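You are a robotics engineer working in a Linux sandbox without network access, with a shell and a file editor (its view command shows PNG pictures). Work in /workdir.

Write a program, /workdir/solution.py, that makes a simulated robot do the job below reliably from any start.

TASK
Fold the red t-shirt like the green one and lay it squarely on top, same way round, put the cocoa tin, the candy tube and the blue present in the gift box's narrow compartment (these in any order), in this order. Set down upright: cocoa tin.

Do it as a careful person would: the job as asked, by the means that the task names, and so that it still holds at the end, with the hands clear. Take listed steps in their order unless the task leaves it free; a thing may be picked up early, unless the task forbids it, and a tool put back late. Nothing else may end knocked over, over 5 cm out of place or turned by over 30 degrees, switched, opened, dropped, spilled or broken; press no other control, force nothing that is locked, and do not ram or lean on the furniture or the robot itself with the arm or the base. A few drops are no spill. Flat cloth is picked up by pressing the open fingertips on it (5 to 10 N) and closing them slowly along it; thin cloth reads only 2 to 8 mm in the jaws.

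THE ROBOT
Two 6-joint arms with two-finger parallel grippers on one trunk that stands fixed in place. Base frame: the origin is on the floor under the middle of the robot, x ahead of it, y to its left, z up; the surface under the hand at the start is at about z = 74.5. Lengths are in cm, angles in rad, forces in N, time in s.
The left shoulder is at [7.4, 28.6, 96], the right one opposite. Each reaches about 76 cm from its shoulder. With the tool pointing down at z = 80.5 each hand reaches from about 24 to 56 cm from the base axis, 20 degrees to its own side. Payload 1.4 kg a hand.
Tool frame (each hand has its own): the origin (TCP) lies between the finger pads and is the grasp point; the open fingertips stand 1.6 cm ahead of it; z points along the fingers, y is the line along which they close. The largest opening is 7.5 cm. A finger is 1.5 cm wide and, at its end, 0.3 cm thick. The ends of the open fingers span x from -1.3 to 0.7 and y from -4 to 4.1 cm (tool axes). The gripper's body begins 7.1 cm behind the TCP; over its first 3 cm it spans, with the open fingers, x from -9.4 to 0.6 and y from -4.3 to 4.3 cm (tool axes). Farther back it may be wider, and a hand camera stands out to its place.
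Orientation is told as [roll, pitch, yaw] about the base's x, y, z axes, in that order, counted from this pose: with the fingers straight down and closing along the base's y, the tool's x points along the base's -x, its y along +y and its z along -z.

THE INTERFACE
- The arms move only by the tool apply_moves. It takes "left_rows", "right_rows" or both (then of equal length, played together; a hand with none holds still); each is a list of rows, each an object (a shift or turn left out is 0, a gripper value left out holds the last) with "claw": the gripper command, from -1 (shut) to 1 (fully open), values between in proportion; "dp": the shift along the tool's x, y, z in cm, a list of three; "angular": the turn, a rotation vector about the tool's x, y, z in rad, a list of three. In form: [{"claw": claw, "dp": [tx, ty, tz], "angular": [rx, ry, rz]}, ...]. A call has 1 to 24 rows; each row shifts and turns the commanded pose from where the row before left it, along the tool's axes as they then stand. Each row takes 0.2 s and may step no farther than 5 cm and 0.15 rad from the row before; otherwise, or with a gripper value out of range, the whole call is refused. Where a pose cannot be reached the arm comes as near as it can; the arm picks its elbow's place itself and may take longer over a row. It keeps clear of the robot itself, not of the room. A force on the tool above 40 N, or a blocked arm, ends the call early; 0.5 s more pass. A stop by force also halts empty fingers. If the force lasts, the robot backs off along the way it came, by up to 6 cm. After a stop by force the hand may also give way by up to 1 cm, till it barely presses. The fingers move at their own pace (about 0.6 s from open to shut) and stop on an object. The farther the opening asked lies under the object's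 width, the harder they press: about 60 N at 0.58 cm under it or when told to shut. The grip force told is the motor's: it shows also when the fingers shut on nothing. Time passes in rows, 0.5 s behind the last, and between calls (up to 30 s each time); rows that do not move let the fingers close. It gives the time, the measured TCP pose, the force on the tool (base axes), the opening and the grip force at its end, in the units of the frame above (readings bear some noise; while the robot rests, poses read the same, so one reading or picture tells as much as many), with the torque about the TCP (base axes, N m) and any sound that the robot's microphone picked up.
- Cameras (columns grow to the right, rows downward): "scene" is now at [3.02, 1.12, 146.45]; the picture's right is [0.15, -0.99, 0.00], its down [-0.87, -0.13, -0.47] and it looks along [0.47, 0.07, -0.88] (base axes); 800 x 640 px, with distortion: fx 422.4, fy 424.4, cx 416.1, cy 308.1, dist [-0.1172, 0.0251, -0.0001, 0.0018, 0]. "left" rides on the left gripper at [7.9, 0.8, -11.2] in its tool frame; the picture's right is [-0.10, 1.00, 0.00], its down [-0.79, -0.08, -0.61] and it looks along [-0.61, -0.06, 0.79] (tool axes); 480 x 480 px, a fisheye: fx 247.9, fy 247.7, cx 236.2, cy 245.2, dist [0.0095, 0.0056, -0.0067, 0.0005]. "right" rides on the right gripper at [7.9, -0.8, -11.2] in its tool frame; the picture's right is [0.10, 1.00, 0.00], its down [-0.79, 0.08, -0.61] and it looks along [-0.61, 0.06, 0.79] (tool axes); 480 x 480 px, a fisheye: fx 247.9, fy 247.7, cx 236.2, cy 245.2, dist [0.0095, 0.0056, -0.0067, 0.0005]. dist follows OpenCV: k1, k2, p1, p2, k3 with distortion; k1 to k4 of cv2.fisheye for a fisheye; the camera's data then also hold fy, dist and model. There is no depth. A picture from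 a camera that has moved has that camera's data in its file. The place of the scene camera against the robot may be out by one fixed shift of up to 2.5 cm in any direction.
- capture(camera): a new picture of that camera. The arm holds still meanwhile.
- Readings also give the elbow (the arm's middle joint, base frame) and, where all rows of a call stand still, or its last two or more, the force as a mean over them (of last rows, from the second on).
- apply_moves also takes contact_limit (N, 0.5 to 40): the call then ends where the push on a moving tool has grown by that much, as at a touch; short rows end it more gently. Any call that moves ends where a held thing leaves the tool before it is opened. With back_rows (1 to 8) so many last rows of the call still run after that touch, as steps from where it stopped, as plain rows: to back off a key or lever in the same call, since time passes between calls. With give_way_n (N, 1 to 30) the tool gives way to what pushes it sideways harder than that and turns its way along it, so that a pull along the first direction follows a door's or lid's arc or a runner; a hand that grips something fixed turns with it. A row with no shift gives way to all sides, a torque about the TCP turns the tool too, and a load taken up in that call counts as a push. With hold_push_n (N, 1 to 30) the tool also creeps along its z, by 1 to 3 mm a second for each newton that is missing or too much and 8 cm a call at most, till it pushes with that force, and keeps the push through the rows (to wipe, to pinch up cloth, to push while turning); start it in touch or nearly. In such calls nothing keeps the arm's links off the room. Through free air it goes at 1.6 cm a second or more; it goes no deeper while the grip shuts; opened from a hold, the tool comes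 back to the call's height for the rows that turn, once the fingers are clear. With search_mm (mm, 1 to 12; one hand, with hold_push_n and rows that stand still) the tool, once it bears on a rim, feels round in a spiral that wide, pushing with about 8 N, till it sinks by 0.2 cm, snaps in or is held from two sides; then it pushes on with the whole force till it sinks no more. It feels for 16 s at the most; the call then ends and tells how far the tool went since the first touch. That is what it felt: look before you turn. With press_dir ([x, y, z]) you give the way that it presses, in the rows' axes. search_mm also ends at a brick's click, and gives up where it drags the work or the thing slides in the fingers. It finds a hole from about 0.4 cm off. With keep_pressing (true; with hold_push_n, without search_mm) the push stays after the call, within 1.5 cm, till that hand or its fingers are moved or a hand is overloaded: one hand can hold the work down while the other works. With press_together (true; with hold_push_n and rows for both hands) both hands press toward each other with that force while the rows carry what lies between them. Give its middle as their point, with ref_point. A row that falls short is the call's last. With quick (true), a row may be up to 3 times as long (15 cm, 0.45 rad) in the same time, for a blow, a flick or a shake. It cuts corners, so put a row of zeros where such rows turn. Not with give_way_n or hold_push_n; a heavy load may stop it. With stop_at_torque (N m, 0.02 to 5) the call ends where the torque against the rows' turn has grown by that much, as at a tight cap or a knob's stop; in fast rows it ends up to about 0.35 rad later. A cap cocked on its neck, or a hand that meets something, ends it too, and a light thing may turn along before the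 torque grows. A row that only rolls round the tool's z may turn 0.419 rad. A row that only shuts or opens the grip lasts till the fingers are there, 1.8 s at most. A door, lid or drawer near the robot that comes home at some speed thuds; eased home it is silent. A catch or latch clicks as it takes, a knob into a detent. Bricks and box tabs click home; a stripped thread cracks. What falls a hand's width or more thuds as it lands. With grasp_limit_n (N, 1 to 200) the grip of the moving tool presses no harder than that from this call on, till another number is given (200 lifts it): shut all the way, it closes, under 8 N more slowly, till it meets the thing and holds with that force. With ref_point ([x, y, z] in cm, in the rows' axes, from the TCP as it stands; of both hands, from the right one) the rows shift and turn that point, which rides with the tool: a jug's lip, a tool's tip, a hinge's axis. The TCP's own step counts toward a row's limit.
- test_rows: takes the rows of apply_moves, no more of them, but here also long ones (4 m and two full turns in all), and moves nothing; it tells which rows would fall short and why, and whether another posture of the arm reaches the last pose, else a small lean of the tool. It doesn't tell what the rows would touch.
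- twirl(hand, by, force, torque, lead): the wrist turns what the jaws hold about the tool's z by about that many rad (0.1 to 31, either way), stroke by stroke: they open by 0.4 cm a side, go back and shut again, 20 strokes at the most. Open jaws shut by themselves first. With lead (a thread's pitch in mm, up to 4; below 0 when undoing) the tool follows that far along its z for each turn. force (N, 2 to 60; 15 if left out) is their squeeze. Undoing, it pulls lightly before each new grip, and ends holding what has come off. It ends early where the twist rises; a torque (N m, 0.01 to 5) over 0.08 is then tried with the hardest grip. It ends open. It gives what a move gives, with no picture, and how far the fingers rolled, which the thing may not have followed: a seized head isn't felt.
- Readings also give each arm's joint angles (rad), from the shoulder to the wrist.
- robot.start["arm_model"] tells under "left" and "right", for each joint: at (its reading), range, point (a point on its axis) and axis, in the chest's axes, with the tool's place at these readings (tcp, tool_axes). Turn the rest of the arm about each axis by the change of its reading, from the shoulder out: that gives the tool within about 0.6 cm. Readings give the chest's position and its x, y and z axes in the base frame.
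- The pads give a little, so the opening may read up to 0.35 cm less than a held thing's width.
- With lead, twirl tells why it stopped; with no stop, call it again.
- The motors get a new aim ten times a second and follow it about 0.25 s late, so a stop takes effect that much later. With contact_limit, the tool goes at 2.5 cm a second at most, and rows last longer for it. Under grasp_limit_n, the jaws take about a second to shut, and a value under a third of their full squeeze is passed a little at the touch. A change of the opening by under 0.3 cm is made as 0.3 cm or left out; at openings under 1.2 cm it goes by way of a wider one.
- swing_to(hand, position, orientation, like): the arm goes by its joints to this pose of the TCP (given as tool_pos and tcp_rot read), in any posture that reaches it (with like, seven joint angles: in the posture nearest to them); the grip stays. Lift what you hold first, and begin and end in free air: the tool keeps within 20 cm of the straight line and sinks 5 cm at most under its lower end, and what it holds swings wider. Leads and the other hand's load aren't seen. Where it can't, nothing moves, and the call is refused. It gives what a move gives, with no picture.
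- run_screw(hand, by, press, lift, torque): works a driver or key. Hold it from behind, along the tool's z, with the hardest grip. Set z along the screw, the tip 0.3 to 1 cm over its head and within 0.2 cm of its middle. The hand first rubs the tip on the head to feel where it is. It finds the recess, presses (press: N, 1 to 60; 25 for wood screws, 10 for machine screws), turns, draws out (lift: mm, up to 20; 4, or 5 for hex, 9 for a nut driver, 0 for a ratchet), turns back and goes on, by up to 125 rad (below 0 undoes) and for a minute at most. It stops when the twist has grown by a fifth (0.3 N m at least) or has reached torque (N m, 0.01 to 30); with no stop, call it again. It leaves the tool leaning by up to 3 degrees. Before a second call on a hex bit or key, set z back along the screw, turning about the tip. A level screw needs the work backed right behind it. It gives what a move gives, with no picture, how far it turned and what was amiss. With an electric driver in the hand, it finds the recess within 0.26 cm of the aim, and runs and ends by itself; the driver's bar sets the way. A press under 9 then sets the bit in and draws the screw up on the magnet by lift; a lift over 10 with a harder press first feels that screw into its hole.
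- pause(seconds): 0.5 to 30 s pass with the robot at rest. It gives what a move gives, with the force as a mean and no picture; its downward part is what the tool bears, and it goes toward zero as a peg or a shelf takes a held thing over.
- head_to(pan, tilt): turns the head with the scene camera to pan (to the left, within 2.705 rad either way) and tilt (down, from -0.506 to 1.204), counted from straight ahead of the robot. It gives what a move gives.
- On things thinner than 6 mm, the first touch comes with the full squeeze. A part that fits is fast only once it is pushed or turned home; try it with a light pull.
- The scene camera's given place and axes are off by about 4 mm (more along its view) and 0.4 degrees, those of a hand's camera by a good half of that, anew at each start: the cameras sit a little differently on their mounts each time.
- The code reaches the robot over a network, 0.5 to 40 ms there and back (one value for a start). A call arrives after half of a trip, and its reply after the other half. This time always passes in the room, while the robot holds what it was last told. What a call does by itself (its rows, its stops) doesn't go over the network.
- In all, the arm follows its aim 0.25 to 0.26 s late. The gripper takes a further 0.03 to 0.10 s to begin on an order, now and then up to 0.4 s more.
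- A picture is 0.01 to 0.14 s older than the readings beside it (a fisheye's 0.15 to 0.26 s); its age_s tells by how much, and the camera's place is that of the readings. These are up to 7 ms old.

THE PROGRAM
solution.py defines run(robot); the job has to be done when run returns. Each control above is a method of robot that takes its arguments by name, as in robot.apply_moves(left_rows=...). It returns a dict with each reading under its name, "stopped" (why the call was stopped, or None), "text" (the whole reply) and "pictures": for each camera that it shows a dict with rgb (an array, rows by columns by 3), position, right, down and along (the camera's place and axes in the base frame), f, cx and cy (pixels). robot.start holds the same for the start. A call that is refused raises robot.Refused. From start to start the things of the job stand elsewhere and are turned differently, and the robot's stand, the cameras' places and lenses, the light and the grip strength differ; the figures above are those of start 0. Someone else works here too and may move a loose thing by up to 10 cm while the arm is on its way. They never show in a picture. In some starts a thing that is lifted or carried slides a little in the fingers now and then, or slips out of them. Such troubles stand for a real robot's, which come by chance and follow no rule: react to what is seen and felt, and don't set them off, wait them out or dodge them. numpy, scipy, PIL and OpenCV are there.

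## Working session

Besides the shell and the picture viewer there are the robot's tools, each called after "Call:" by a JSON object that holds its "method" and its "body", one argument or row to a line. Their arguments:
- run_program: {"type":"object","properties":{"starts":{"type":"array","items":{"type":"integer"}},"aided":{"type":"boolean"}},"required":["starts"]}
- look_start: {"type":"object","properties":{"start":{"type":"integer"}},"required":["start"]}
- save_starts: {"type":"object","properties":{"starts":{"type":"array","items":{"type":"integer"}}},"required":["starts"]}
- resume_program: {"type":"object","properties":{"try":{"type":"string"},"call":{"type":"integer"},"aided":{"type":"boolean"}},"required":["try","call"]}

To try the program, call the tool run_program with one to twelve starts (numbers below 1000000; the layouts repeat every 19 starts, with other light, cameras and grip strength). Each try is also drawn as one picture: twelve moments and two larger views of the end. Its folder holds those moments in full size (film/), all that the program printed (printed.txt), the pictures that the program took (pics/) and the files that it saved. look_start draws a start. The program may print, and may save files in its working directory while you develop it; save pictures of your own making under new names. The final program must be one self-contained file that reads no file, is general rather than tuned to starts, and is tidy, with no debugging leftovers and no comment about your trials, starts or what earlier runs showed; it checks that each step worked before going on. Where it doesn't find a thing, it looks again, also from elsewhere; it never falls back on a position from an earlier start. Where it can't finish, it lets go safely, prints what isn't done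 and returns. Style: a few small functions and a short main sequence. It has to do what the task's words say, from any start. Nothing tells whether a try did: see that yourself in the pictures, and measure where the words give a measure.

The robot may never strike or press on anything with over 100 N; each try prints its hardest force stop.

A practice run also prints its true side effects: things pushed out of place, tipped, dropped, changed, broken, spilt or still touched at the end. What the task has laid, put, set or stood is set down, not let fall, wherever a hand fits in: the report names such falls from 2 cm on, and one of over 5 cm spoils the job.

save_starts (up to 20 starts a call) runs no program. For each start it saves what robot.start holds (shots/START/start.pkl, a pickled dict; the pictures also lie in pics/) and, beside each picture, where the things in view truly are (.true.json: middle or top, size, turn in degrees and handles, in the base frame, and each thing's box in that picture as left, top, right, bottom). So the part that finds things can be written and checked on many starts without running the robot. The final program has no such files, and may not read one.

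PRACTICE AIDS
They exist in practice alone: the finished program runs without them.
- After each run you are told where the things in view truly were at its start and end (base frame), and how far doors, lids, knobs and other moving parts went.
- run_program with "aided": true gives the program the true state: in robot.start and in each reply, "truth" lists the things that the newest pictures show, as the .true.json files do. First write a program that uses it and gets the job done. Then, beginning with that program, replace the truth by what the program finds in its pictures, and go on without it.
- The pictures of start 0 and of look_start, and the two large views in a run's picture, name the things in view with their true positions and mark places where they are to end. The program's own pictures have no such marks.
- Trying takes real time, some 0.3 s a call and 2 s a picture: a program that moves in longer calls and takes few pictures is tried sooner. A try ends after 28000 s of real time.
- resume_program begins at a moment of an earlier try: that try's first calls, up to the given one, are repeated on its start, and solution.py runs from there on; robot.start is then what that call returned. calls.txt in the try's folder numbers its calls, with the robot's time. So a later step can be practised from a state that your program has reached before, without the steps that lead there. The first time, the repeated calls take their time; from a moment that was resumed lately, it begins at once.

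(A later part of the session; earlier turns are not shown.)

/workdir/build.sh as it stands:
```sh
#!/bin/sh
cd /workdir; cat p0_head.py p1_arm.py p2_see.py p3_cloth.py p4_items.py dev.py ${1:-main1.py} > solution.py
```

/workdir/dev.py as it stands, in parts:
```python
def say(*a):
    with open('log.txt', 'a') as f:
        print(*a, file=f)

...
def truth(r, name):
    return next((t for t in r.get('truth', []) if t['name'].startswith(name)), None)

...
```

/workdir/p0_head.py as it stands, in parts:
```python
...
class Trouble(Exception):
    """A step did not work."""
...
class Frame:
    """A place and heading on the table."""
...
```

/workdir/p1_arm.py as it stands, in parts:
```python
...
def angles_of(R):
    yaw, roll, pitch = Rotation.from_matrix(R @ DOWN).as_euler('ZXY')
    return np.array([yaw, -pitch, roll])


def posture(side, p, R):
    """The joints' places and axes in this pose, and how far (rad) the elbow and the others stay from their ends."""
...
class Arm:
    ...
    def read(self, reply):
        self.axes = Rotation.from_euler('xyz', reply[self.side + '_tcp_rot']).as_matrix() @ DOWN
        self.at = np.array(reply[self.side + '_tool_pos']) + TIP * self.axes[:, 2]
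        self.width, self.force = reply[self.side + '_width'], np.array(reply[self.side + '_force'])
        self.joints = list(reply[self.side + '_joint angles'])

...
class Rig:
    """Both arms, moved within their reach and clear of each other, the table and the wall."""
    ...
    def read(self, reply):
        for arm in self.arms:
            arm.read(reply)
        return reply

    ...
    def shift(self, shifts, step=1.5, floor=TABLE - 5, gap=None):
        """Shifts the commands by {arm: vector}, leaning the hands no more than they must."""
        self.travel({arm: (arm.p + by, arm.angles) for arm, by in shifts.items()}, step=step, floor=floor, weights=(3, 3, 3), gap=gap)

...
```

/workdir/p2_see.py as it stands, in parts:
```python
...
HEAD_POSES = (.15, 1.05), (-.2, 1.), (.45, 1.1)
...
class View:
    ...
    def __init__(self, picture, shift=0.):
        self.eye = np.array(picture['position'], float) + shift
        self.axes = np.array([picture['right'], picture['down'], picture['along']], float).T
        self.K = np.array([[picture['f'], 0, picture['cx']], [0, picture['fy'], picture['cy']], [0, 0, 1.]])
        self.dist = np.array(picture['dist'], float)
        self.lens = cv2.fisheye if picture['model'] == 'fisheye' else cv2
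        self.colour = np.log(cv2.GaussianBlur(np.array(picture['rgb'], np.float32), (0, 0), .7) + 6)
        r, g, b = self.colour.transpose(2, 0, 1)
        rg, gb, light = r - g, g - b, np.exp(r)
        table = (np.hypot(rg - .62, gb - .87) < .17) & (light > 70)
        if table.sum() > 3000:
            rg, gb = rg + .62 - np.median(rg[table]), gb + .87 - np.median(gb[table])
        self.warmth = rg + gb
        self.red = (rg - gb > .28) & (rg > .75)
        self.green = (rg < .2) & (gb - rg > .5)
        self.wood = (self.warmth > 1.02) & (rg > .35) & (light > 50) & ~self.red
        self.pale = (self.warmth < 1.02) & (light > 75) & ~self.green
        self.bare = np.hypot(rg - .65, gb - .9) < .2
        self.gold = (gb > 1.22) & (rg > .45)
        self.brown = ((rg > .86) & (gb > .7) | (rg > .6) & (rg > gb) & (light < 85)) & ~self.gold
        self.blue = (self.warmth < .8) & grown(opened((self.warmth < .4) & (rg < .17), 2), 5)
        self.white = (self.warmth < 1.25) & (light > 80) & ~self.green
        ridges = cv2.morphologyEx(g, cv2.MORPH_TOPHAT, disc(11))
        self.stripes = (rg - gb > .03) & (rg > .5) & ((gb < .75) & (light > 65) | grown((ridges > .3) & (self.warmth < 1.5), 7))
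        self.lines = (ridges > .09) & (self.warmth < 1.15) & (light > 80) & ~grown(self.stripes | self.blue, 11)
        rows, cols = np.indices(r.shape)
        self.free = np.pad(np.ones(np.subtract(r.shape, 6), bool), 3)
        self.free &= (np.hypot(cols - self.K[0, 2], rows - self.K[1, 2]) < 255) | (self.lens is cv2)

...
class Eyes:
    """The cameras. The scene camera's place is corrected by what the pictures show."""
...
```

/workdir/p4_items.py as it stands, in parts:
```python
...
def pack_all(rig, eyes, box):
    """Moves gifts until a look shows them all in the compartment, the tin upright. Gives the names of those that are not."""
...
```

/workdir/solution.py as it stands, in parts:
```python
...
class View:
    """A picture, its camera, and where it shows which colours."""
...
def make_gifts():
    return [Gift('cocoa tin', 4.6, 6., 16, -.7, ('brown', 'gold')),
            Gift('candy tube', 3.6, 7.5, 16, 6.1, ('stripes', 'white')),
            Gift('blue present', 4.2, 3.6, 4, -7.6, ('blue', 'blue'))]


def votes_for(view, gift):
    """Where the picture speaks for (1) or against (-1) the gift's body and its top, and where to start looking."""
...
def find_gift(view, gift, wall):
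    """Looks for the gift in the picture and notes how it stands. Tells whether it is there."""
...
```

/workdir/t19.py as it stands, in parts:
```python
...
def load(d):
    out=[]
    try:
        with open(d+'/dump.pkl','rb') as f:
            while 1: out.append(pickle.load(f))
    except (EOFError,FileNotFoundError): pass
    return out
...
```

View /workdir/v/m.png

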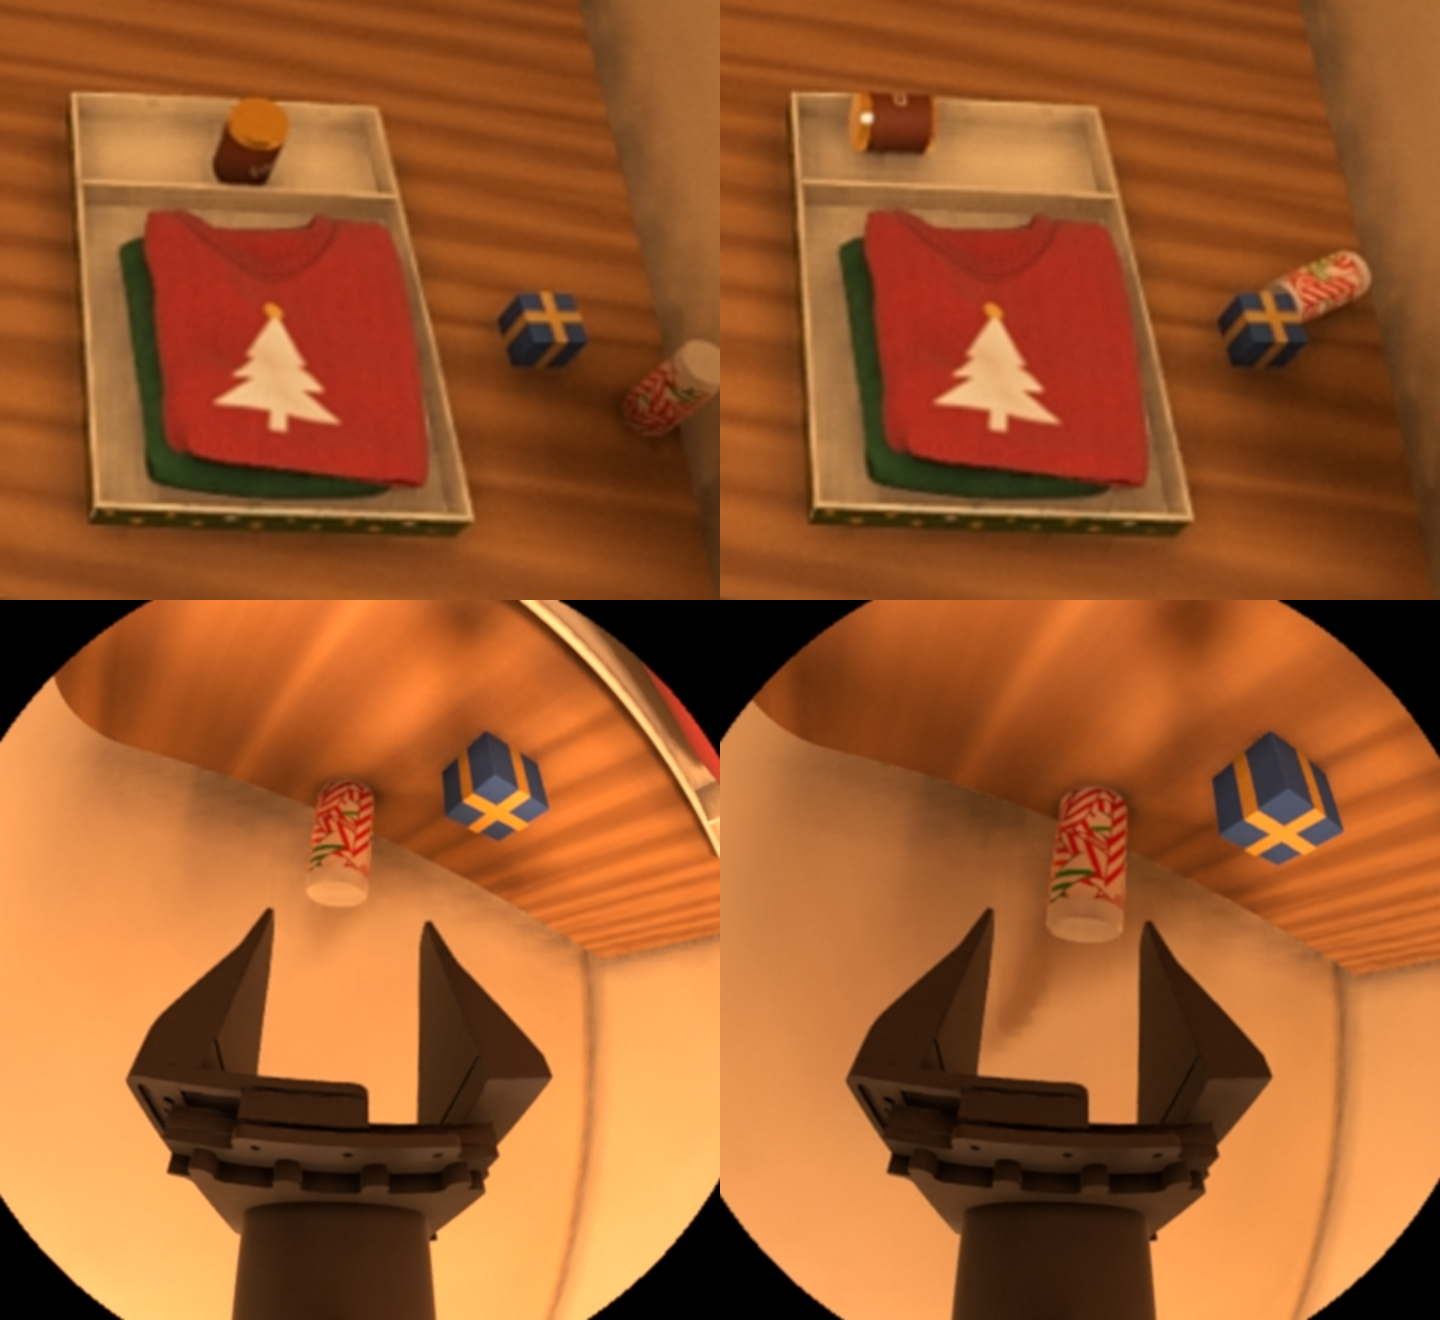

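```bash
cd /workdir; cat > main6.py <<'E'

_play = Rig.play
def play(self, plan, **o):
    r = _play(self, plan, **o)
    if self.R in plan:
        a = self.R
        say('      n%d' % len(plan[a]), 'p', a.p.round(1), np.degrees(angles_of(a.R)).round(), 'at', a.at.round(1), np.degrees(angles_of(a.axes)).round(), np.round(a.joints, 2), posture('right', a.p, a.R)[2].round(2), a.force.round())
        if len(plan[a]) > 20 and a.gap < 1:
            for p, R, _ in plan[a]: say('            ', p.round(1), np.degrees(angles_of(R)).round(), posture('right', p, R)[2].round(2))
    t = truth(self.last, 'cocoa')
    if t: say('        tin', t['centre'])
    return r
Rig.play = play

def run(robot):
    rig = Rig(robot); eyes = Eyes(rig)
    rig.read(robot.pause(seconds=.5))
    rig.wall = -52.75; eyes.shift[:] = 1.1, -.3, -2.1; eyes.head = HEAD_POSES[0]
    global find_gifts
    _f = find_gifts; n = [0]
    def find_gifts(*a):
        n[0] += 1
        if n[0] > 1: raise Trouble('enough')
        return _f(*a)
    try:
        print(pack_all(rig, eyes, Frame((54.83, -19.54), .11)))
    except Trouble as t: print(t)
E
./build.sh main6.py; sed -n '165,196p' runs/032_start37/calls.txt | tr '\n' ';'
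```

```text
165 267.1 s pause;166 267.1 s capture;167 275.5 s apply_moves;168 276.6 s pause;169 276.6 s capture;170 278.1 s apply_moves;171 279.1 s apply_moves;172 280.1 s pause;173 280.2 s capture;174 281.5 s apply_moves;175 282.4 s apply_moves;176 285.2 s apply_moves;177 290.5 s apply_moves;178 291.6 s pause;179 291.6 s capture;180 293.0 s apply_moves;181 294.0 s apply_moves;182 294.7 s apply_moves;183 295.7 s apply_moves;184 296.4 s apply_moves;185 297.2 s apply_moves;186 298.2 s apply_moves;187 299.2 s pause;188 299.3 s capture;189 302.0 s apply_moves;190 303.4 s apply_moves;191 306.4 s apply_moves;192 307.4 s pause;193 307.5 s capture;194 314.1 s apply_moves;195 315.1 s pause;196 315.2 s capture;
```

Call:
{"method": "resume_program", "body": {
  "try": "032_start37",
  "call": 195,
  "aided": true
}}

```text
start 37: the program ran to its end; ended at 361 s after 28 calls; force stops 0; side effects: none; picture: runs/033_start37/film.png
truly, at the start (base frame, cm): red t-shirt middle [56.5, 22.1, 74.7], its own corners (two of the hem, then the upper outer ends) [[31.6, 8.2, 74.7], [35.4, 41.3, 74.7], [70.8, 45.9, 74.8], [65.1, -4.2, 74.8]], the middle of its top edge [76.7, 19.8, 74.7], 100% lying open; cocoa tin middle [42.4, -45.2, 77.5], turned -66.0 degrees; gift box's narrow compartment top [67.9, -18.0, 74.9], turned -84.0 degrees; candy tube middle [50.0, -49.2, 78.2], turned -130.0 degrees; blue present middle [54.8, -41.1, 76.3], turned -81.0 degrees; folded green t-shirt middle [49.9, -20.0, 75.9], turned -84.0 degrees; flat gift box middle [54.7, -19.4, 76.0], turned -84.0 degrees
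truly, at the end (base frame, cm): red t-shirt middle [49.4, -21.3, 78.2], its own corners (two of the hem, then the upper outer ends) [[56.1, -15.1, 78.2], [57.9, -25.3, 78.1], [51.0, -18.6, 77.1], [54.0, -27.2, 78.6]], the middle of its top edge [59.4, -19.2, 77.4], 26% lying open; cocoa tin middle [65.1, -14.1, 77.2], turned 7.0 degrees; candy tube middle [51.2, -49.1, 78.2], turned -126.0 degrees; blue present middle [54.8, -41.1, 76.3], turned -81.0 degrees; folded green t-shirt middle [49.6, -19.6, 75.9], turned -83.0 degrees; flat gift box middle [54.5, -19.4, 76.0], turned -84.0 degrees; door middle [-5.0, 83.4, 99.9], turned to 0.0 degrees (shut 0.0, open 100.0)
truly, parts that move: door turns from 0 (shut) to 100 (open) degrees: 0 at the start, 0 to 0 on the way, 0 at the end
enough
```

```bash
cd /workdir; cut -c1-230 runs/033_start37/log.txt
```

```text
      n10 p [ 29. -31. 111.] [-0. 32.  0.] at [ 30.5 -31.7 110.3] [-4. 33. -1.] [-0.06 -0.36  0.    1.61  1.31  1.59  0.  ] [1.08 0.15] [-0. -1. -1.]
        tin [67.4, -19.2, 77.9]
find cocoa tin 2.12 0.33 [ 68.6 -19.6  77.5] 0 0; 1.39 -0.02 [ 69.5 -19.9  76.8] -19 1;
find candy tube 4.57 0.69 [ 50.1 -49.4  78.2] 0 0; 2.60 0.38 [ 49.9 -52.2  76.3] 265 1;
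find blue present 2.71 0.40 [ 55.2 -41.5  76.3] 11 0; 2.71 0.40 [ 55.2 -41.5  76.3] 11 0;
plan candy tube 1.5 [-64.  40.] [ 6. 40.] [13.2  6.1]
      n12 p [ 48.  -45.1  85.2] [-64.  40.  -0.] at [ 47.7 -45.2  85. ] [-63.  39.  -1.] [-0.2   0.44  0.    1.84  0.41  2.1   0.77] [1.35 1.14] [0. 0. 1.]
        tin [67.4, -19.2, 77.9]
refind candy tube 0.8 [-0.2 -0.7  1. ] 0.0
      n3 p [ 48.9 -48.   83.3] [-64.  40.  -0.] at [ 47.6 -48.2  82.3] [-66.  40.  -1.] [-0.26  0.52  0.    1.84  0.31  2.1   0.74] [1.32 1.22] [-4.  2.  0.]
        tin [67.4, -19.2, 77.9]
      n2 p [ 49.9 -48.   84. ] [-64.  40.  -0.] at [ 49.9 -48.7  83.7] [-65.  41.   1.] [-0.26  0.54  0.    1.76  0.32  2.1   0.74] [1.25 1.18] [-4.  1.  1.]
        tin [67.4, -19.2, 77.9]
refind candy tube 0.78 [-0.3  0.2 -0.7] 0.0
      n3 p [ 50.  -49.6  79.9] [-64.  40.  -0.] at [ 49.9 -50.2  80.2] [-66.  41.  -0.] [-0.3   0.63  0.    1.77  0.23  2.09  0.71] [1.29 1.27] [1. 0. 1.]
        tin [67.4, -19.2, 77.9]
      n1 p [ 49.9 -49.6  79.2] [-64.  40.  -0.] at [ 50.  -50.2  79.7] [-66.  41.   0.] [-0.3   0.64  0.    1.78  0.19  2.09  0.71] [1.3  1.26] [2. 0. 2.]
        tin [67.4, -19.2, 77.9]
      n2 p [ 49.9 -49.6  79.2] [-64.  40.  -0.] at [ 50.  -50.3  79.5] [-66.  41.   0.] [-0.3   0.65  0.    1.78  0.19  2.09  0.71] [1.3  1.26] [0. 0. 2.]
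        tin [67.4, -19.2, 77.9]
grip    t=336 r [ 50.  -50.3  79.5] d[-0.1  0.7 -0.3] a[-66.  41.   0.] F[0. 0. 2.] w 3.50
   want [ 49.8 -50.2  79.4]
      n24 p [ 67.8 -11.8  88.6] [ 8. 42.  0.] at [ 68.9 -12.8  88.1] [ 6. 43.  1.] [0.29 1.14 0.   0.56 0.7  1.69 0.14] [0.12 0.83] [-7. -1. -2.]
             [ 49.9 -49.6  81.5] [-64.  40.  -0.] [1.27 1.27]
             [ 49.9 -49.6  83.7] [-64.  40.  -0.] [1.24 1.2 ]
             [ 49.9 -49.6  86. ] [-64.  40.  -0.] [1.2  1.12]
             [ 49.9 -49.6  88.2] [-64.  40.  -0.] [1.15 1.04]
             [ 51.9 -48.1  88.3] [-59.  40.   0.] [1.11 1.06]
             [ 53.8 -46.7  88.3] [-55.  41.   0.] [1.07 1.07]
             [ 55.7 -45.2  88.3] [-50.  41.   0.] [1.02 1.09]
             [ 57.7 -43.8  88.4] [-45.  42.   0.] [0.96 1.09]
             [ 59.6 -42.3  88.4] [-41.  42.   0.] [0.89 1.09]
             [ 61.5 -40.9  88.4] [-36.  42.   0.] [0.82 1.09]
             [ 63.5 -39.4  88.5] [-32.  43.   0.] [0.73 1.08]
             [ 65.4 -38.   88.5] [-27.  43.   1.] [0.63 1.06]
             [ 67.3 -36.6  88.6] [-22.  44.   1.] [0.51 1.03]
             [ 69.3 -35.1  88.6] [-18.  44.   1.] [0.35 0.97]
             [ 71.2 -33.7  88.6] [-13.  44.   1.] [0.12 0.88]
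             [ 70.8 -31.2  88.6] [-11.  44.   1.] [0.19 0.91]
             [ 70.4 -28.8  88.6] [-8. 44.  1.] [0.24 0.92]
             [ 70.1 -26.4  88.6] [-6. 44.  1.] [0.26 0.93]
             [ 69.7 -23.9  88.6] [-4. 43.  1.] [0.28 0.93]
             [ 69.3 -21.5  88.6] [-1. 43.  1.] [0.28 0.93]
             [ 68.9 -19.1  88.6] [ 1. 43.  1.] [0.26 0.92]
             [ 68.5 -16.7  88.6] [ 4. 43.  0.] [0.24 0.9 ]
             [ 68.2 -14.2  88.6] [ 6. 42.  0.] [0.19 0.87]
             [ 67.8 -11.8  88.6] [ 8. 42.  0.] [0.12 0.83]
        tin [66.3, -14.0, 77.2]
in hand 0.71 [-0.09 -0.34 -0.16 -0.04]
fix right [ 0.1 -0.2 -0.3] [-1.  2.  1.] 0.97 209
      n5 p [ 66.8 -10.7  84.4] [ 8. 42.  0.] at [ 69.  -12.3  84.8] [ 6. 45.  0.] [0.3  1.09 0.   0.82 0.45 1.71 0.14] [0.38 1.04] [6. 2. 4.]
        tin [67.2, -13.8, 77.2]
      n3 p [ 65.6 -10.1  83.3] [ 8. 42.  0.] at [ 68.6 -12.1  84.8] [ 5. 47. -0.] [0.31 1.03 0.   0.95 0.35 1.74 0.15] [0.51 1.13] [ 6. -0.  4.]
        tin [67.2, -13.8, 77.2]
      n2 p [64.7 -9.7 82.1] [ 8. 42.  0.] at [ 68.4 -12.   84.7] [ 5. 49. -1.] [0.32 1.   0.   1.03 0.28 1.76 0.15] [0.6  1.19] [5. 0. 6.]
        tin [67.2, -13.8, 77.2]
LAPSE stopped in row 4 (right hand): the arm was blocked; the commanded pose is now the measured one
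TROUBLE t=348 r [ 68.2 -10.6  82.3] d[0. 0. 0.] a[ 5. 52.  0.] F[-1.  1. -1.] w 3.47
stopped in row 4 (right hand): the arm was blocked; the commanded pose is now the measured one
      n24 p [ 51.6 -46.   88.3] [-57.  41.   0.] at [ 52.6 -45.8  87.5] [-56.  41.   2.] [-0.21  0.5   0.    1.66  0.41  2.02  0.65] [1.17 1.09] [ 2. -2. -2.]
             [ 68.2 -10.6  83.9] [ 5. 52.  0.] [0.64 1.39]
             [ 68.2 -10.6  85.5] [ 5. 52.  0.] [0.61 1.35]
             [ 68.2 -10.6  87.1] [ 5. 52.  0.] [0.58 1.3 ]
             [ 68.2 -10.6  88.6] [ 5. 52.  0.] [0.55 1.25]
             [ 67.3 -12.4  88.6] [ 2. 51.  0.] [0.63 1.27]
             [ 66.5 -14.2  88.6] [-1. 51.  0.] [0.71 1.28]
             [ 65.7 -16.   88.6] [-4. 50.  0.] [0.78 1.29]
             [ 64.9 -17.7  88.6] [-7. 50.  0.] [0.83 1.3 ]
             [ 64.  -19.5  88.5] [-10.  49.   0.] [0.89 1.3 ]
             [ 63.2 -21.3  88.5] [-13.  49.   0.] [0.93 1.3 ]
             [ 62.4 -23.   88.5] [-17.  48.   0.] [0.98 1.29]
             [ 61.5 -24.8  88.5] [-20.  48.   0.] [1.01 1.28]
             [ 60.7 -26.6  88.5] [-23.  47.   0.] [1.05 1.27]
             [ 59.9 -28.3  88.4] [-26.  46.   0.] [1.08 1.26]
             [ 59.1 -30.1  88.4] [-29.  46.   0.] [1.1  1.25]
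             [ 58.2 -31.9  88.4] [-32.  45.   0.] [1.12 1.23]
             [ 57.4 -33.7  88.4] [-35.  45.   0.] [1.14 1.22]
             [ 56.6 -35.4  88.4] [-39.  44.   0.] [1.16 1.2 ]
             [ 55.7 -37.2  88.3] [-42.  44.   0.] [1.17 1.19]
             [ 54.9 -39.   88.3] [-45.  43.   0.] [1.18 1.17]
             [ 54.1 -40.7  88.3] [-48.  43.   0.] [1.18 1.15]
             [ 53.3 -42.5  88.3] [-51.  42.   0.] [1.18 1.13]
             [ 52.4 -44.3  88.3] [-54.  42.   0.] [1.18 1.11]
             [ 51.6 -46.   88.3] [-57.  41.   0.] [1.17 1.09]
        tin [65.1, -14.1, 77.2]
      n7 p [ 49.9 -49.6  79.2] [-64.  40.   0.] at [ 50.7 -49.3  80.3] [-63.  39.   2.] [-0.3   0.62  0.    1.77  0.21  2.02  0.7 ] [1.3  1.26] [ 0. -1.  0.]
        tin [65.1, -14.1, 77.2]
      n3 p [ 49.9 -49.6  79.2] [-64.  40.   0.] at [ 51.3 -49.5  80.6] [-63.  40.   4.] [-0.3   0.62  0.    1.77  0.18  2.02  0.7 ] [1.3  1.26] [ 0. -1.  2.]
        tin [65.1, -14.1, 77.2]
      n4 p [ 48.5 -46.7  85. ] [-64.  40.   0.] at [ 50.2 -47.   85.2] [-63.  41.   4.] [-0.25  0.48  0.    1.79  0.32  2.05  0.74] [1.32 1.16] [ 4. -1. -2.]
        tin [65.1, -14.1, 77.2]
RETRY   t=359 r [ 50.2 -47.   85.2] d[-1.7  0.3 -0.2] a[-63.  41.   4.] F[ 4. -1. -2.] w 5.38
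stopped in row 4 (right hand): the arm was blocked; the commanded pose is now the measured one
      n2 p [ 48.5 -46.7  85. ] [-64.  40.   0.] at [ 49.7 -46.9  84.9] [-63.  40.   3.] [-0.25  0.48  0.    1.8   0.34  2.05  0.74] [1.32 1.16] [ 3. -2. -0.]
        tin [65.1, -14.1, 77.2]
```

```bash
cd /workdir; cat > t27.py <<'E'
import sys,json,glob
from PIL import Image
exec(open('solution.py').read())
say=lambda *a:print(*a)
def pic(f):
    d=json.load(open(f[:-4]+'.json')); d['rgb']=np.array(Image.open(f).convert('RGB')); return d
rows=[]
for f,(x,y) in (('runs/032_start37/pics/225_scene.png',(545,225)),('runs/032_start37/pics/256_scene.png',(518,220)),('runs/032_start37/pics/196_scene.png',(640,320))):
    v=View(pic(f),np.array([1.1,-.3,-2.1])); g=make_gifts()[0]; votes,seeds=votes_for(v,g); find_gift(v,g,-52)
    s=np.s_[y-25:y+25,x-25:x+25]
    ims=[pic(f)['rgb'][s]]+[np.dstack([(m[s]*1.+1)*127]*3).astype(np.uint8) for m in votes]+[np.dstack([v.red[s]*255,v.gold[s]*255,v.brown[s]*255]).astype(np.uint8)]
    rows.append(np.hstack([cv2.resize(i,None,fx=7,fy=7,interpolation=cv2.INTER_NEAREST) for i in ims]))
    c=v.colour[y+3,x-8:x+8]; print(np.exp(c[:,0]).round(),(c[:,0]-c[:,1]).round(2),(c[:,1]-c[:,2]).round(2),sep='\n')
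Image.fromarray(np.vstack(rows)).save('v/m.png')
E
python3 t27.py
```

```text
find cocoa tin 2.03 0.27 [ 68.6 -19.6  77.5] 0 0; 1.30 -0.07 [ 69.3 -19.8  76.8] -16 1;
[ 95.  99. 108. 120. 132. 138. 140. 140. 141. 143. 146. 153. 166. 177.
 178. 169.]
[0.92 0.91 0.85 0.76 0.67 0.63 0.63 0.65 0.68 0.7  0.69 0.66 0.61 0.57
 0.56 0.58]
[1.24 1.41 1.53 1.47 1.32 1.28 1.37 1.5  1.62 1.67 1.73 1.63 1.37 1.18
 1.11 1.14]
find cocoa tin 0.95 -0.17 [ 70.3 -13.6  76.8] 99 1; 0.82 -0.20 [ 70.4 -13.8  76.8] 90 1;
[138. 126. 124. 125. 124. 123. 122. 122. 122. 122. 123. 124. 124. 123.
 123. 122.]
[0.74 0.81 0.82 0.82 0.83 0.85 0.85 0.85 0.85 0.85 0.84 0.85 0.84 0.84
 0.85 0.85]
[1.27 1.11 0.89 0.82 0.81 0.81 0.8  0.78 0.77 0.75 0.75 0.72 0.72 0.73
 0.73 0.74]
find cocoa tin 2.49 0.74 [ 42.8 -45.6  77.5] 0 0; 1.22 0.27 [ 43.1 -46.1  76.8] 308 1;
[144. 142. 141. 140. 140. 139. 138. 139. 139. 138. 136. 135. 133. 131.
 130. 128.]
[0.65 0.66 0.66 0.65 0.65 0.65 0.65 0.65 0.65 0.65 0.65 0.65 0.66 0.65
 0.65 0.65]
[0.97 0.96 0.96 0.95 0.92 0.92 0.93 0.92 0.91 0.91 0.91 0.91 0.92 0.93
 0.94 0.94]
```

View /workdir/v/m.png

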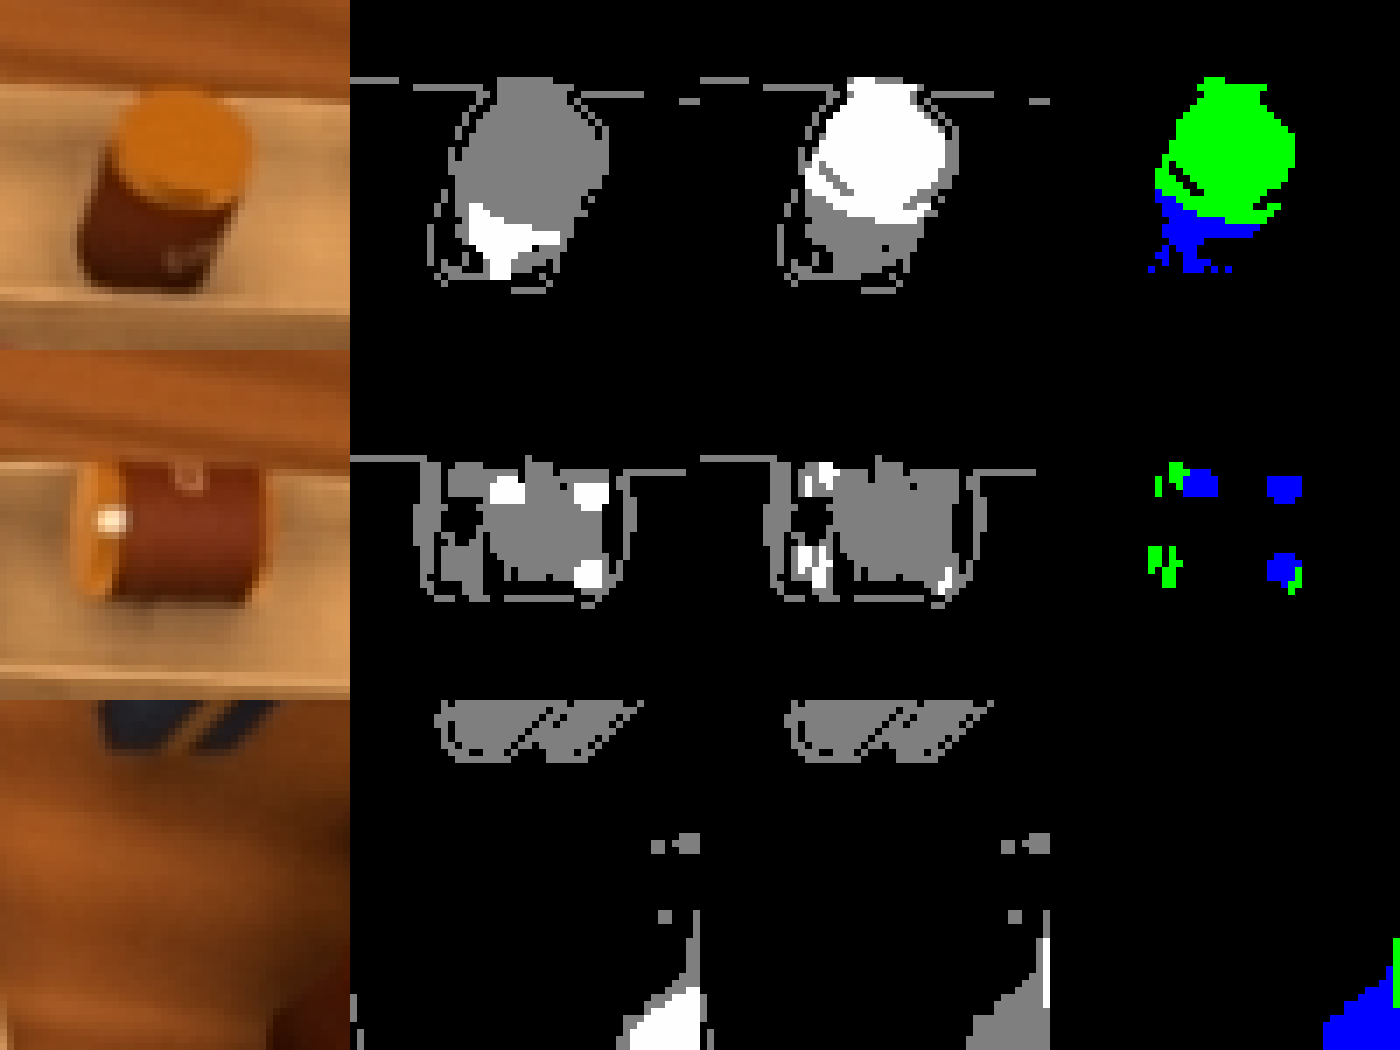

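```bash
cd /workdir; cp solution.py /tmp/sol_old.py; python3 - <<'E'
import re
def sub(f,a,b):
    s=open(f).read(); assert s.count(a)==1,(f,a,s.count(a)); open(f,'w').write(s.replace(a,b))
sub('p2_see.py',"self.brown = ((rg > .86) & (gb > .7) | (rg > .6) & (rg > gb) & (light < 85)) & ~self.gold",
 "self.brown = ((rg > np.clip(gb - .02, .76, .86)) & (gb > .68) | (rg > .6) & (rg > gb) & (light < 85)) & ~self.gold")
E
./build.sh main1.py; cat > t28.py <<'E'
import sys,json,glob
from PIL import Image
from multiprocessing import Pool
def load(f):
    g={}; exec(open(f).read(),g); g['say']=lambda *a:g.__setitem__('last',a); return g
A,B=load('/tmp/sol_old.py'),load('solution.py')
def pic(f):
    d=json.load(open(f[:-4]+'.json')); d['rgb']=A['np'].array(Image.open(f).convert('RGB')); return d
def one(f):
    line=f[5:]
    for G in A,B:
        v=G['View'](pic(f)); ok=G['find_gift'](v,G['make_gifts']()[0],-55); line+=' | %d %s'%(ok,' '.join(G['last'][2:]))
    return line
fs=[]
for d in sorted(glob.glob('runs/032_*')):
    s=sorted(glob.glob(d+'/pics/*_scene.png'))
    fs+=[s[0]]+([s[-3],s[-1]] if len(s)>8 else [])
fs.append('runs/032_start37/pics/256_scene.png')
print(*Pool(4).map(one,fs),sep='\n')
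E
time python3 t28.py | sed 's/  */ /g; s/\/pics\//:/; s/_scene.png//'
```

```text
032_start20:000 | 1 3.11 0.76 [ 34.1 -35. 77.5] 0 0; 1.77 0.16 [ 34.7 -35.6 76.7] 309 1; | 1 3.12 0.77 [ 34.1 -35. 77.5] 0 0; 1.78 0.17 [ 34.7 -35.6 76.7] 309 1;
032_start20:179 | 1 2.06 0.34 [ 60.8 -17.7 77.5] 0 0; 1.26 -0.07 [ 61.6 -18. 76.7] -19 1; | 1 2.09 0.38 [ 60.9 -17.9 77.5] 0 0; 1.33 -0.03 [ 61.6 -18.1 76.7] -19 1;
032_start20:234 | 1 2.07 0.35 [ 60.8 -17.7 77.5] 0 0; 1.27 -0.06 [ 61.6 -18. 76.7] -19 1; | 1 2.17 0.42 [ 60.8 -17.7 77.5] 0 0; 1.37 -0.00 [ 61.5 -18. 76.8] -18 1;
032_start21:000 | 1 3.63 0.78 [ 25.6 -35.1 77.5] 0 0; 2.06 0.15 [ 26. -35.5 76.8] 296 1; | 1 3.63 0.78 [ 25.6 -35.1 77.5] 0 0; 2.06 0.15 [ 26. -35.5 76.8] 296 1;
032_start21:204 | 1 3.20 0.81 [ 25.6 -35. 77.5] 0 0; 1.61 0.18 [ 25.7 -35.2 76.8] 300 1; | 1 3.20 0.81 [ 25.6 -35. 77.5] 0 0; 1.61 0.18 [ 25.7 -35.2 76.8] 300 1;
032_start21:240 | 1 2.28 0.41 [ 65.1 -16.8 77.4] 0 0; 1.50 0.01 [ 65.7 -17. 76.8] -17 1; | 1 2.30 0.42 [ 65.1 -16.7 77.5] 0 0; 1.52 0.03 [ 65.7 -16.9 76.7] -17 1;
032_start23:000 | 1 3.14 0.79 [ 33.1 -35.7 77.5] 0 0; 2.05 0.24 [ 33.5 -36.2 76.8] -52 1; | 1 3.14 0.79 [ 33.1 -35.7 77.5] 0 0; 2.05 0.24 [ 33.5 -36.2 76.8] -52 1;
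032_start23:188 | 1 2.04 0.35 [ 58. -13.1 77.5] 0 0; 1.23 -0.07 [ 58.9 -13.5 76.8] -13 1; | 1 2.21 0.46 [ 58. -13.2 77.5] 0 0; 1.40 0.02 [ 58.7 -13.3 76.8] -14 1;
032_start23:241 | 1 2.09 0.40 [ 57.9 -13.2 77.5] 0 0; 1.30 -0.03 [ 58.7 -13.5 76.8] -14 1; | 1 2.16 0.45 [ 57.9 -13.1 77.5] 0 0; 1.38 0.02 [ 58.7 -13.5 76.8] -16 1;
032_start24:000 | 1 3.64 0.86 [ 52.9 -41.8 77.5] 0 0; 2.65 0.48 [ 53.4 -42.3 76.8] -41 1; | 1 3.64 0.86 [ 52.9 -41.8 77.5] 0 0; 2.65 0.48 [ 53.4 -42.3 76.8] -41 1;
032_start26:000 | 1 3.71 0.90 [ 24.5 -40.5 77.5] 0 0; 2.44 0.36 [ 24.9 -41.1 76.8] -62 1; | 1 3.72 0.91 [ 24.5 -40.4 77.5] 0 0; 2.44 0.37 [ 24.8 -41.1 76.8] 299 1;
032_start26:184 | 1 3.70 0.88 [ 24.3 -40.5 77.5] 0 0; 2.18 0.26 [ 24.7 -41.1 76.7] 296 1; | 1 3.70 0.88 [ 24.3 -40.5 77.5] 0 0; 2.18 0.26 [ 24.7 -41.1 76.7] 296 1;
032_start26:236 | 1 2.52 0.64 [ 55.2 -18.9 77.5] 0 0; 1.69 0.17 [ 55.8 -19. 76.8] 338 1; | 1 2.53 0.65 [ 55.2 -18.9 77.5] 0 0; 1.70 0.18 [ 55.8 -19.1 76.8] -22 1;
032_start27:000 | 1 2.24 0.32 [ 49.1 -42. 77.5] 0 0; 0.73 0.02 [55. 2.1 76.8] -104 1; | 1 2.30 0.36 [ 49.1 -42.1 77.5] 0 0; 1.68 0.10 [ 49.6 -42.5 76.8] 309 1;
032_start27:198 | 1 2.32 0.25 [ 63.9 -14.7 77.5] 0 0; 1.47 -0.12 [ 64.6 -15. 76.8] -16 1; | 1 2.34 0.26 [ 64.2 -14.7 77.5] 0 0; 1.49 -0.11 [ 64.6 -14.9 76.8] -16 1;
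032_start27:257 | 1 2.18 0.39 [ 64. -14.5 77.5] 0 0; 1.44 0.01 [ 64.5 -14.6 76.8] -14 1; | 1 2.22 0.42 [ 63.8 -14.3 77.5] 0 0; 1.47 0.03 [ 64.4 -14.5 76.8] -13 1;
032_start28:000 | 1 3.50 0.89 [ 35.2 -34.6 77.5] 0 0; 2.39 0.36 [ 35.7 -35.2 76.8] 312 1; | 1 3.51 0.89 [ 35.2 -34.6 77.5] 0 0; 2.40 0.37 [ 35.7 -35.2 76.8] 312 1;
032_start30:000 | 1 3.33 0.83 [ 26.3 -34.9 77.5] 0 0; 1.83 0.18 [ 26.7 -35.5 76.7] 302 1; | 1 3.33 0.83 [ 26.3 -34.9 77.5] 0 0; 1.83 0.18 [ 26.7 -35.5 76.7] 302 1;
032_start31:000 | 1 3.29 0.75 [ 33.3 -38.2 77.5] 0 0; 2.15 0.22 [ 33.7 -38.7 76.8] -53 1; | 1 3.18 0.77 [ 33.3 -38.2 77.5] 0 0; 2.05 0.22 [ 33.7 -38.7 76.8] -52 1;
032_start31:223 | 1 2.19 0.40 [ 66.8 -15.7 77.4] 0 0; 1.49 0.05 [ 67.4 -16. 76.8] -14 1; | 1 2.25 0.44 [ 66.9 -15.8 77.4] 0 0; 1.53 0.07 [ 67.4 -16. 76.8] -14 1;
032_start31:274 | 1 2.17 0.40 [ 66.6 -15.7 77.4] 0 0; 1.44 0.04 [ 67.4 -16. 76.8] -14 1; | 1 2.33 0.49 [ 66.5 -15.8 77.5] 0 0; 1.59 0.13 [ 67.2 -16. 76.8] -13 1;
032_start33:000 | 0 1.34 0.18 [ 52.9 -36.4 76.8] 276 1; 1.30 0.20 [ 53.8 -36.4 76.8] 309 1; | 0 1.34 0.18 [ 52.9 -36.4 76.8] 276 1; 1.30 0.20 [ 53.8 -36.4 76.8] 309 1;
032_start35:000 | 1 3.59 0.88 [ 34.3 -44.4 77.5] 0 0; 2.42 0.35 [ 34.6 -44.9 76.7] 305 1; | 1 3.59 0.88 [ 34.3 -44.4 77.5] 0 0; 2.42 0.35 [ 34.6 -44.9 76.7] 305 1;
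032_start35:180 | 1 2.45 0.47 [ 66.9 -25.2 77.5] 0 0; 1.69 0.12 [ 67.6 -25.5 76.8] -22 1; | 1 2.56 0.54 [ 66.9 -25.2 77.5] 0 0; 1.81 0.19 [ 67.6 -25.5 76.8] 338 1;
032_start35:233 | 1 2.64 0.59 [ 67. -25. 77.5] 0 0; 1.86 0.23 [ 67.6 -25.3 76.8] -22 1; | 1 2.67 0.61 [ 67. -25. 77.5] 0 0; 1.90 0.25 [ 67.6 -25.3 76.8] -22 1;
032_start37:000 | 1 3.18 0.76 [ 42.7 -46.4 77.5] 0 0; 2.17 0.29 [ 43.2 -47.1 76.8] -45 1; | 1 3.18 0.76 [ 42.7 -46.4 77.5] 0 0; 2.17 0.29 [ 43.2 -47.1 76.8] -45 1;
032_start37:300 | 0 1.24 0.04 [ 71.1 -13.7 76.8] 98 1; 1.23 0.03 [ 71.3 -14.1 76.8] 90 1; | 1 1.63 0.31 [ 71.3 -14. 76.8] 90 1; 1.62 0.31 [ 71.4 -14. 76.7] 90 1;
032_start37:306 | 0 1.45 0.00 [ 71.3 -13.9 76.8] 97 1; 1.45 0.00 [ 71.3 -13.9 76.8] 96 1; | 1 1.70 0.31 [ 71.4 -14.6 76.8] 80 1; 1.57 0.24 [ 71.4 -14.5 76.8] 260 1;
032_start37:256 | 0 0.99 -0.15 [ 71.1 -13.7 76.8] 98 1; 0.93 -0.16 [ 71.3 -14. 76.8] 89 1; | 0 1.43 0.13 [ 71.1 -13.7 76.8] 98 1; 1.38 0.10 [ 71.1 -13.7 76.8] 279 1;
real	0m28.300s
user	0m52.634s
sys	0m1.306s
```

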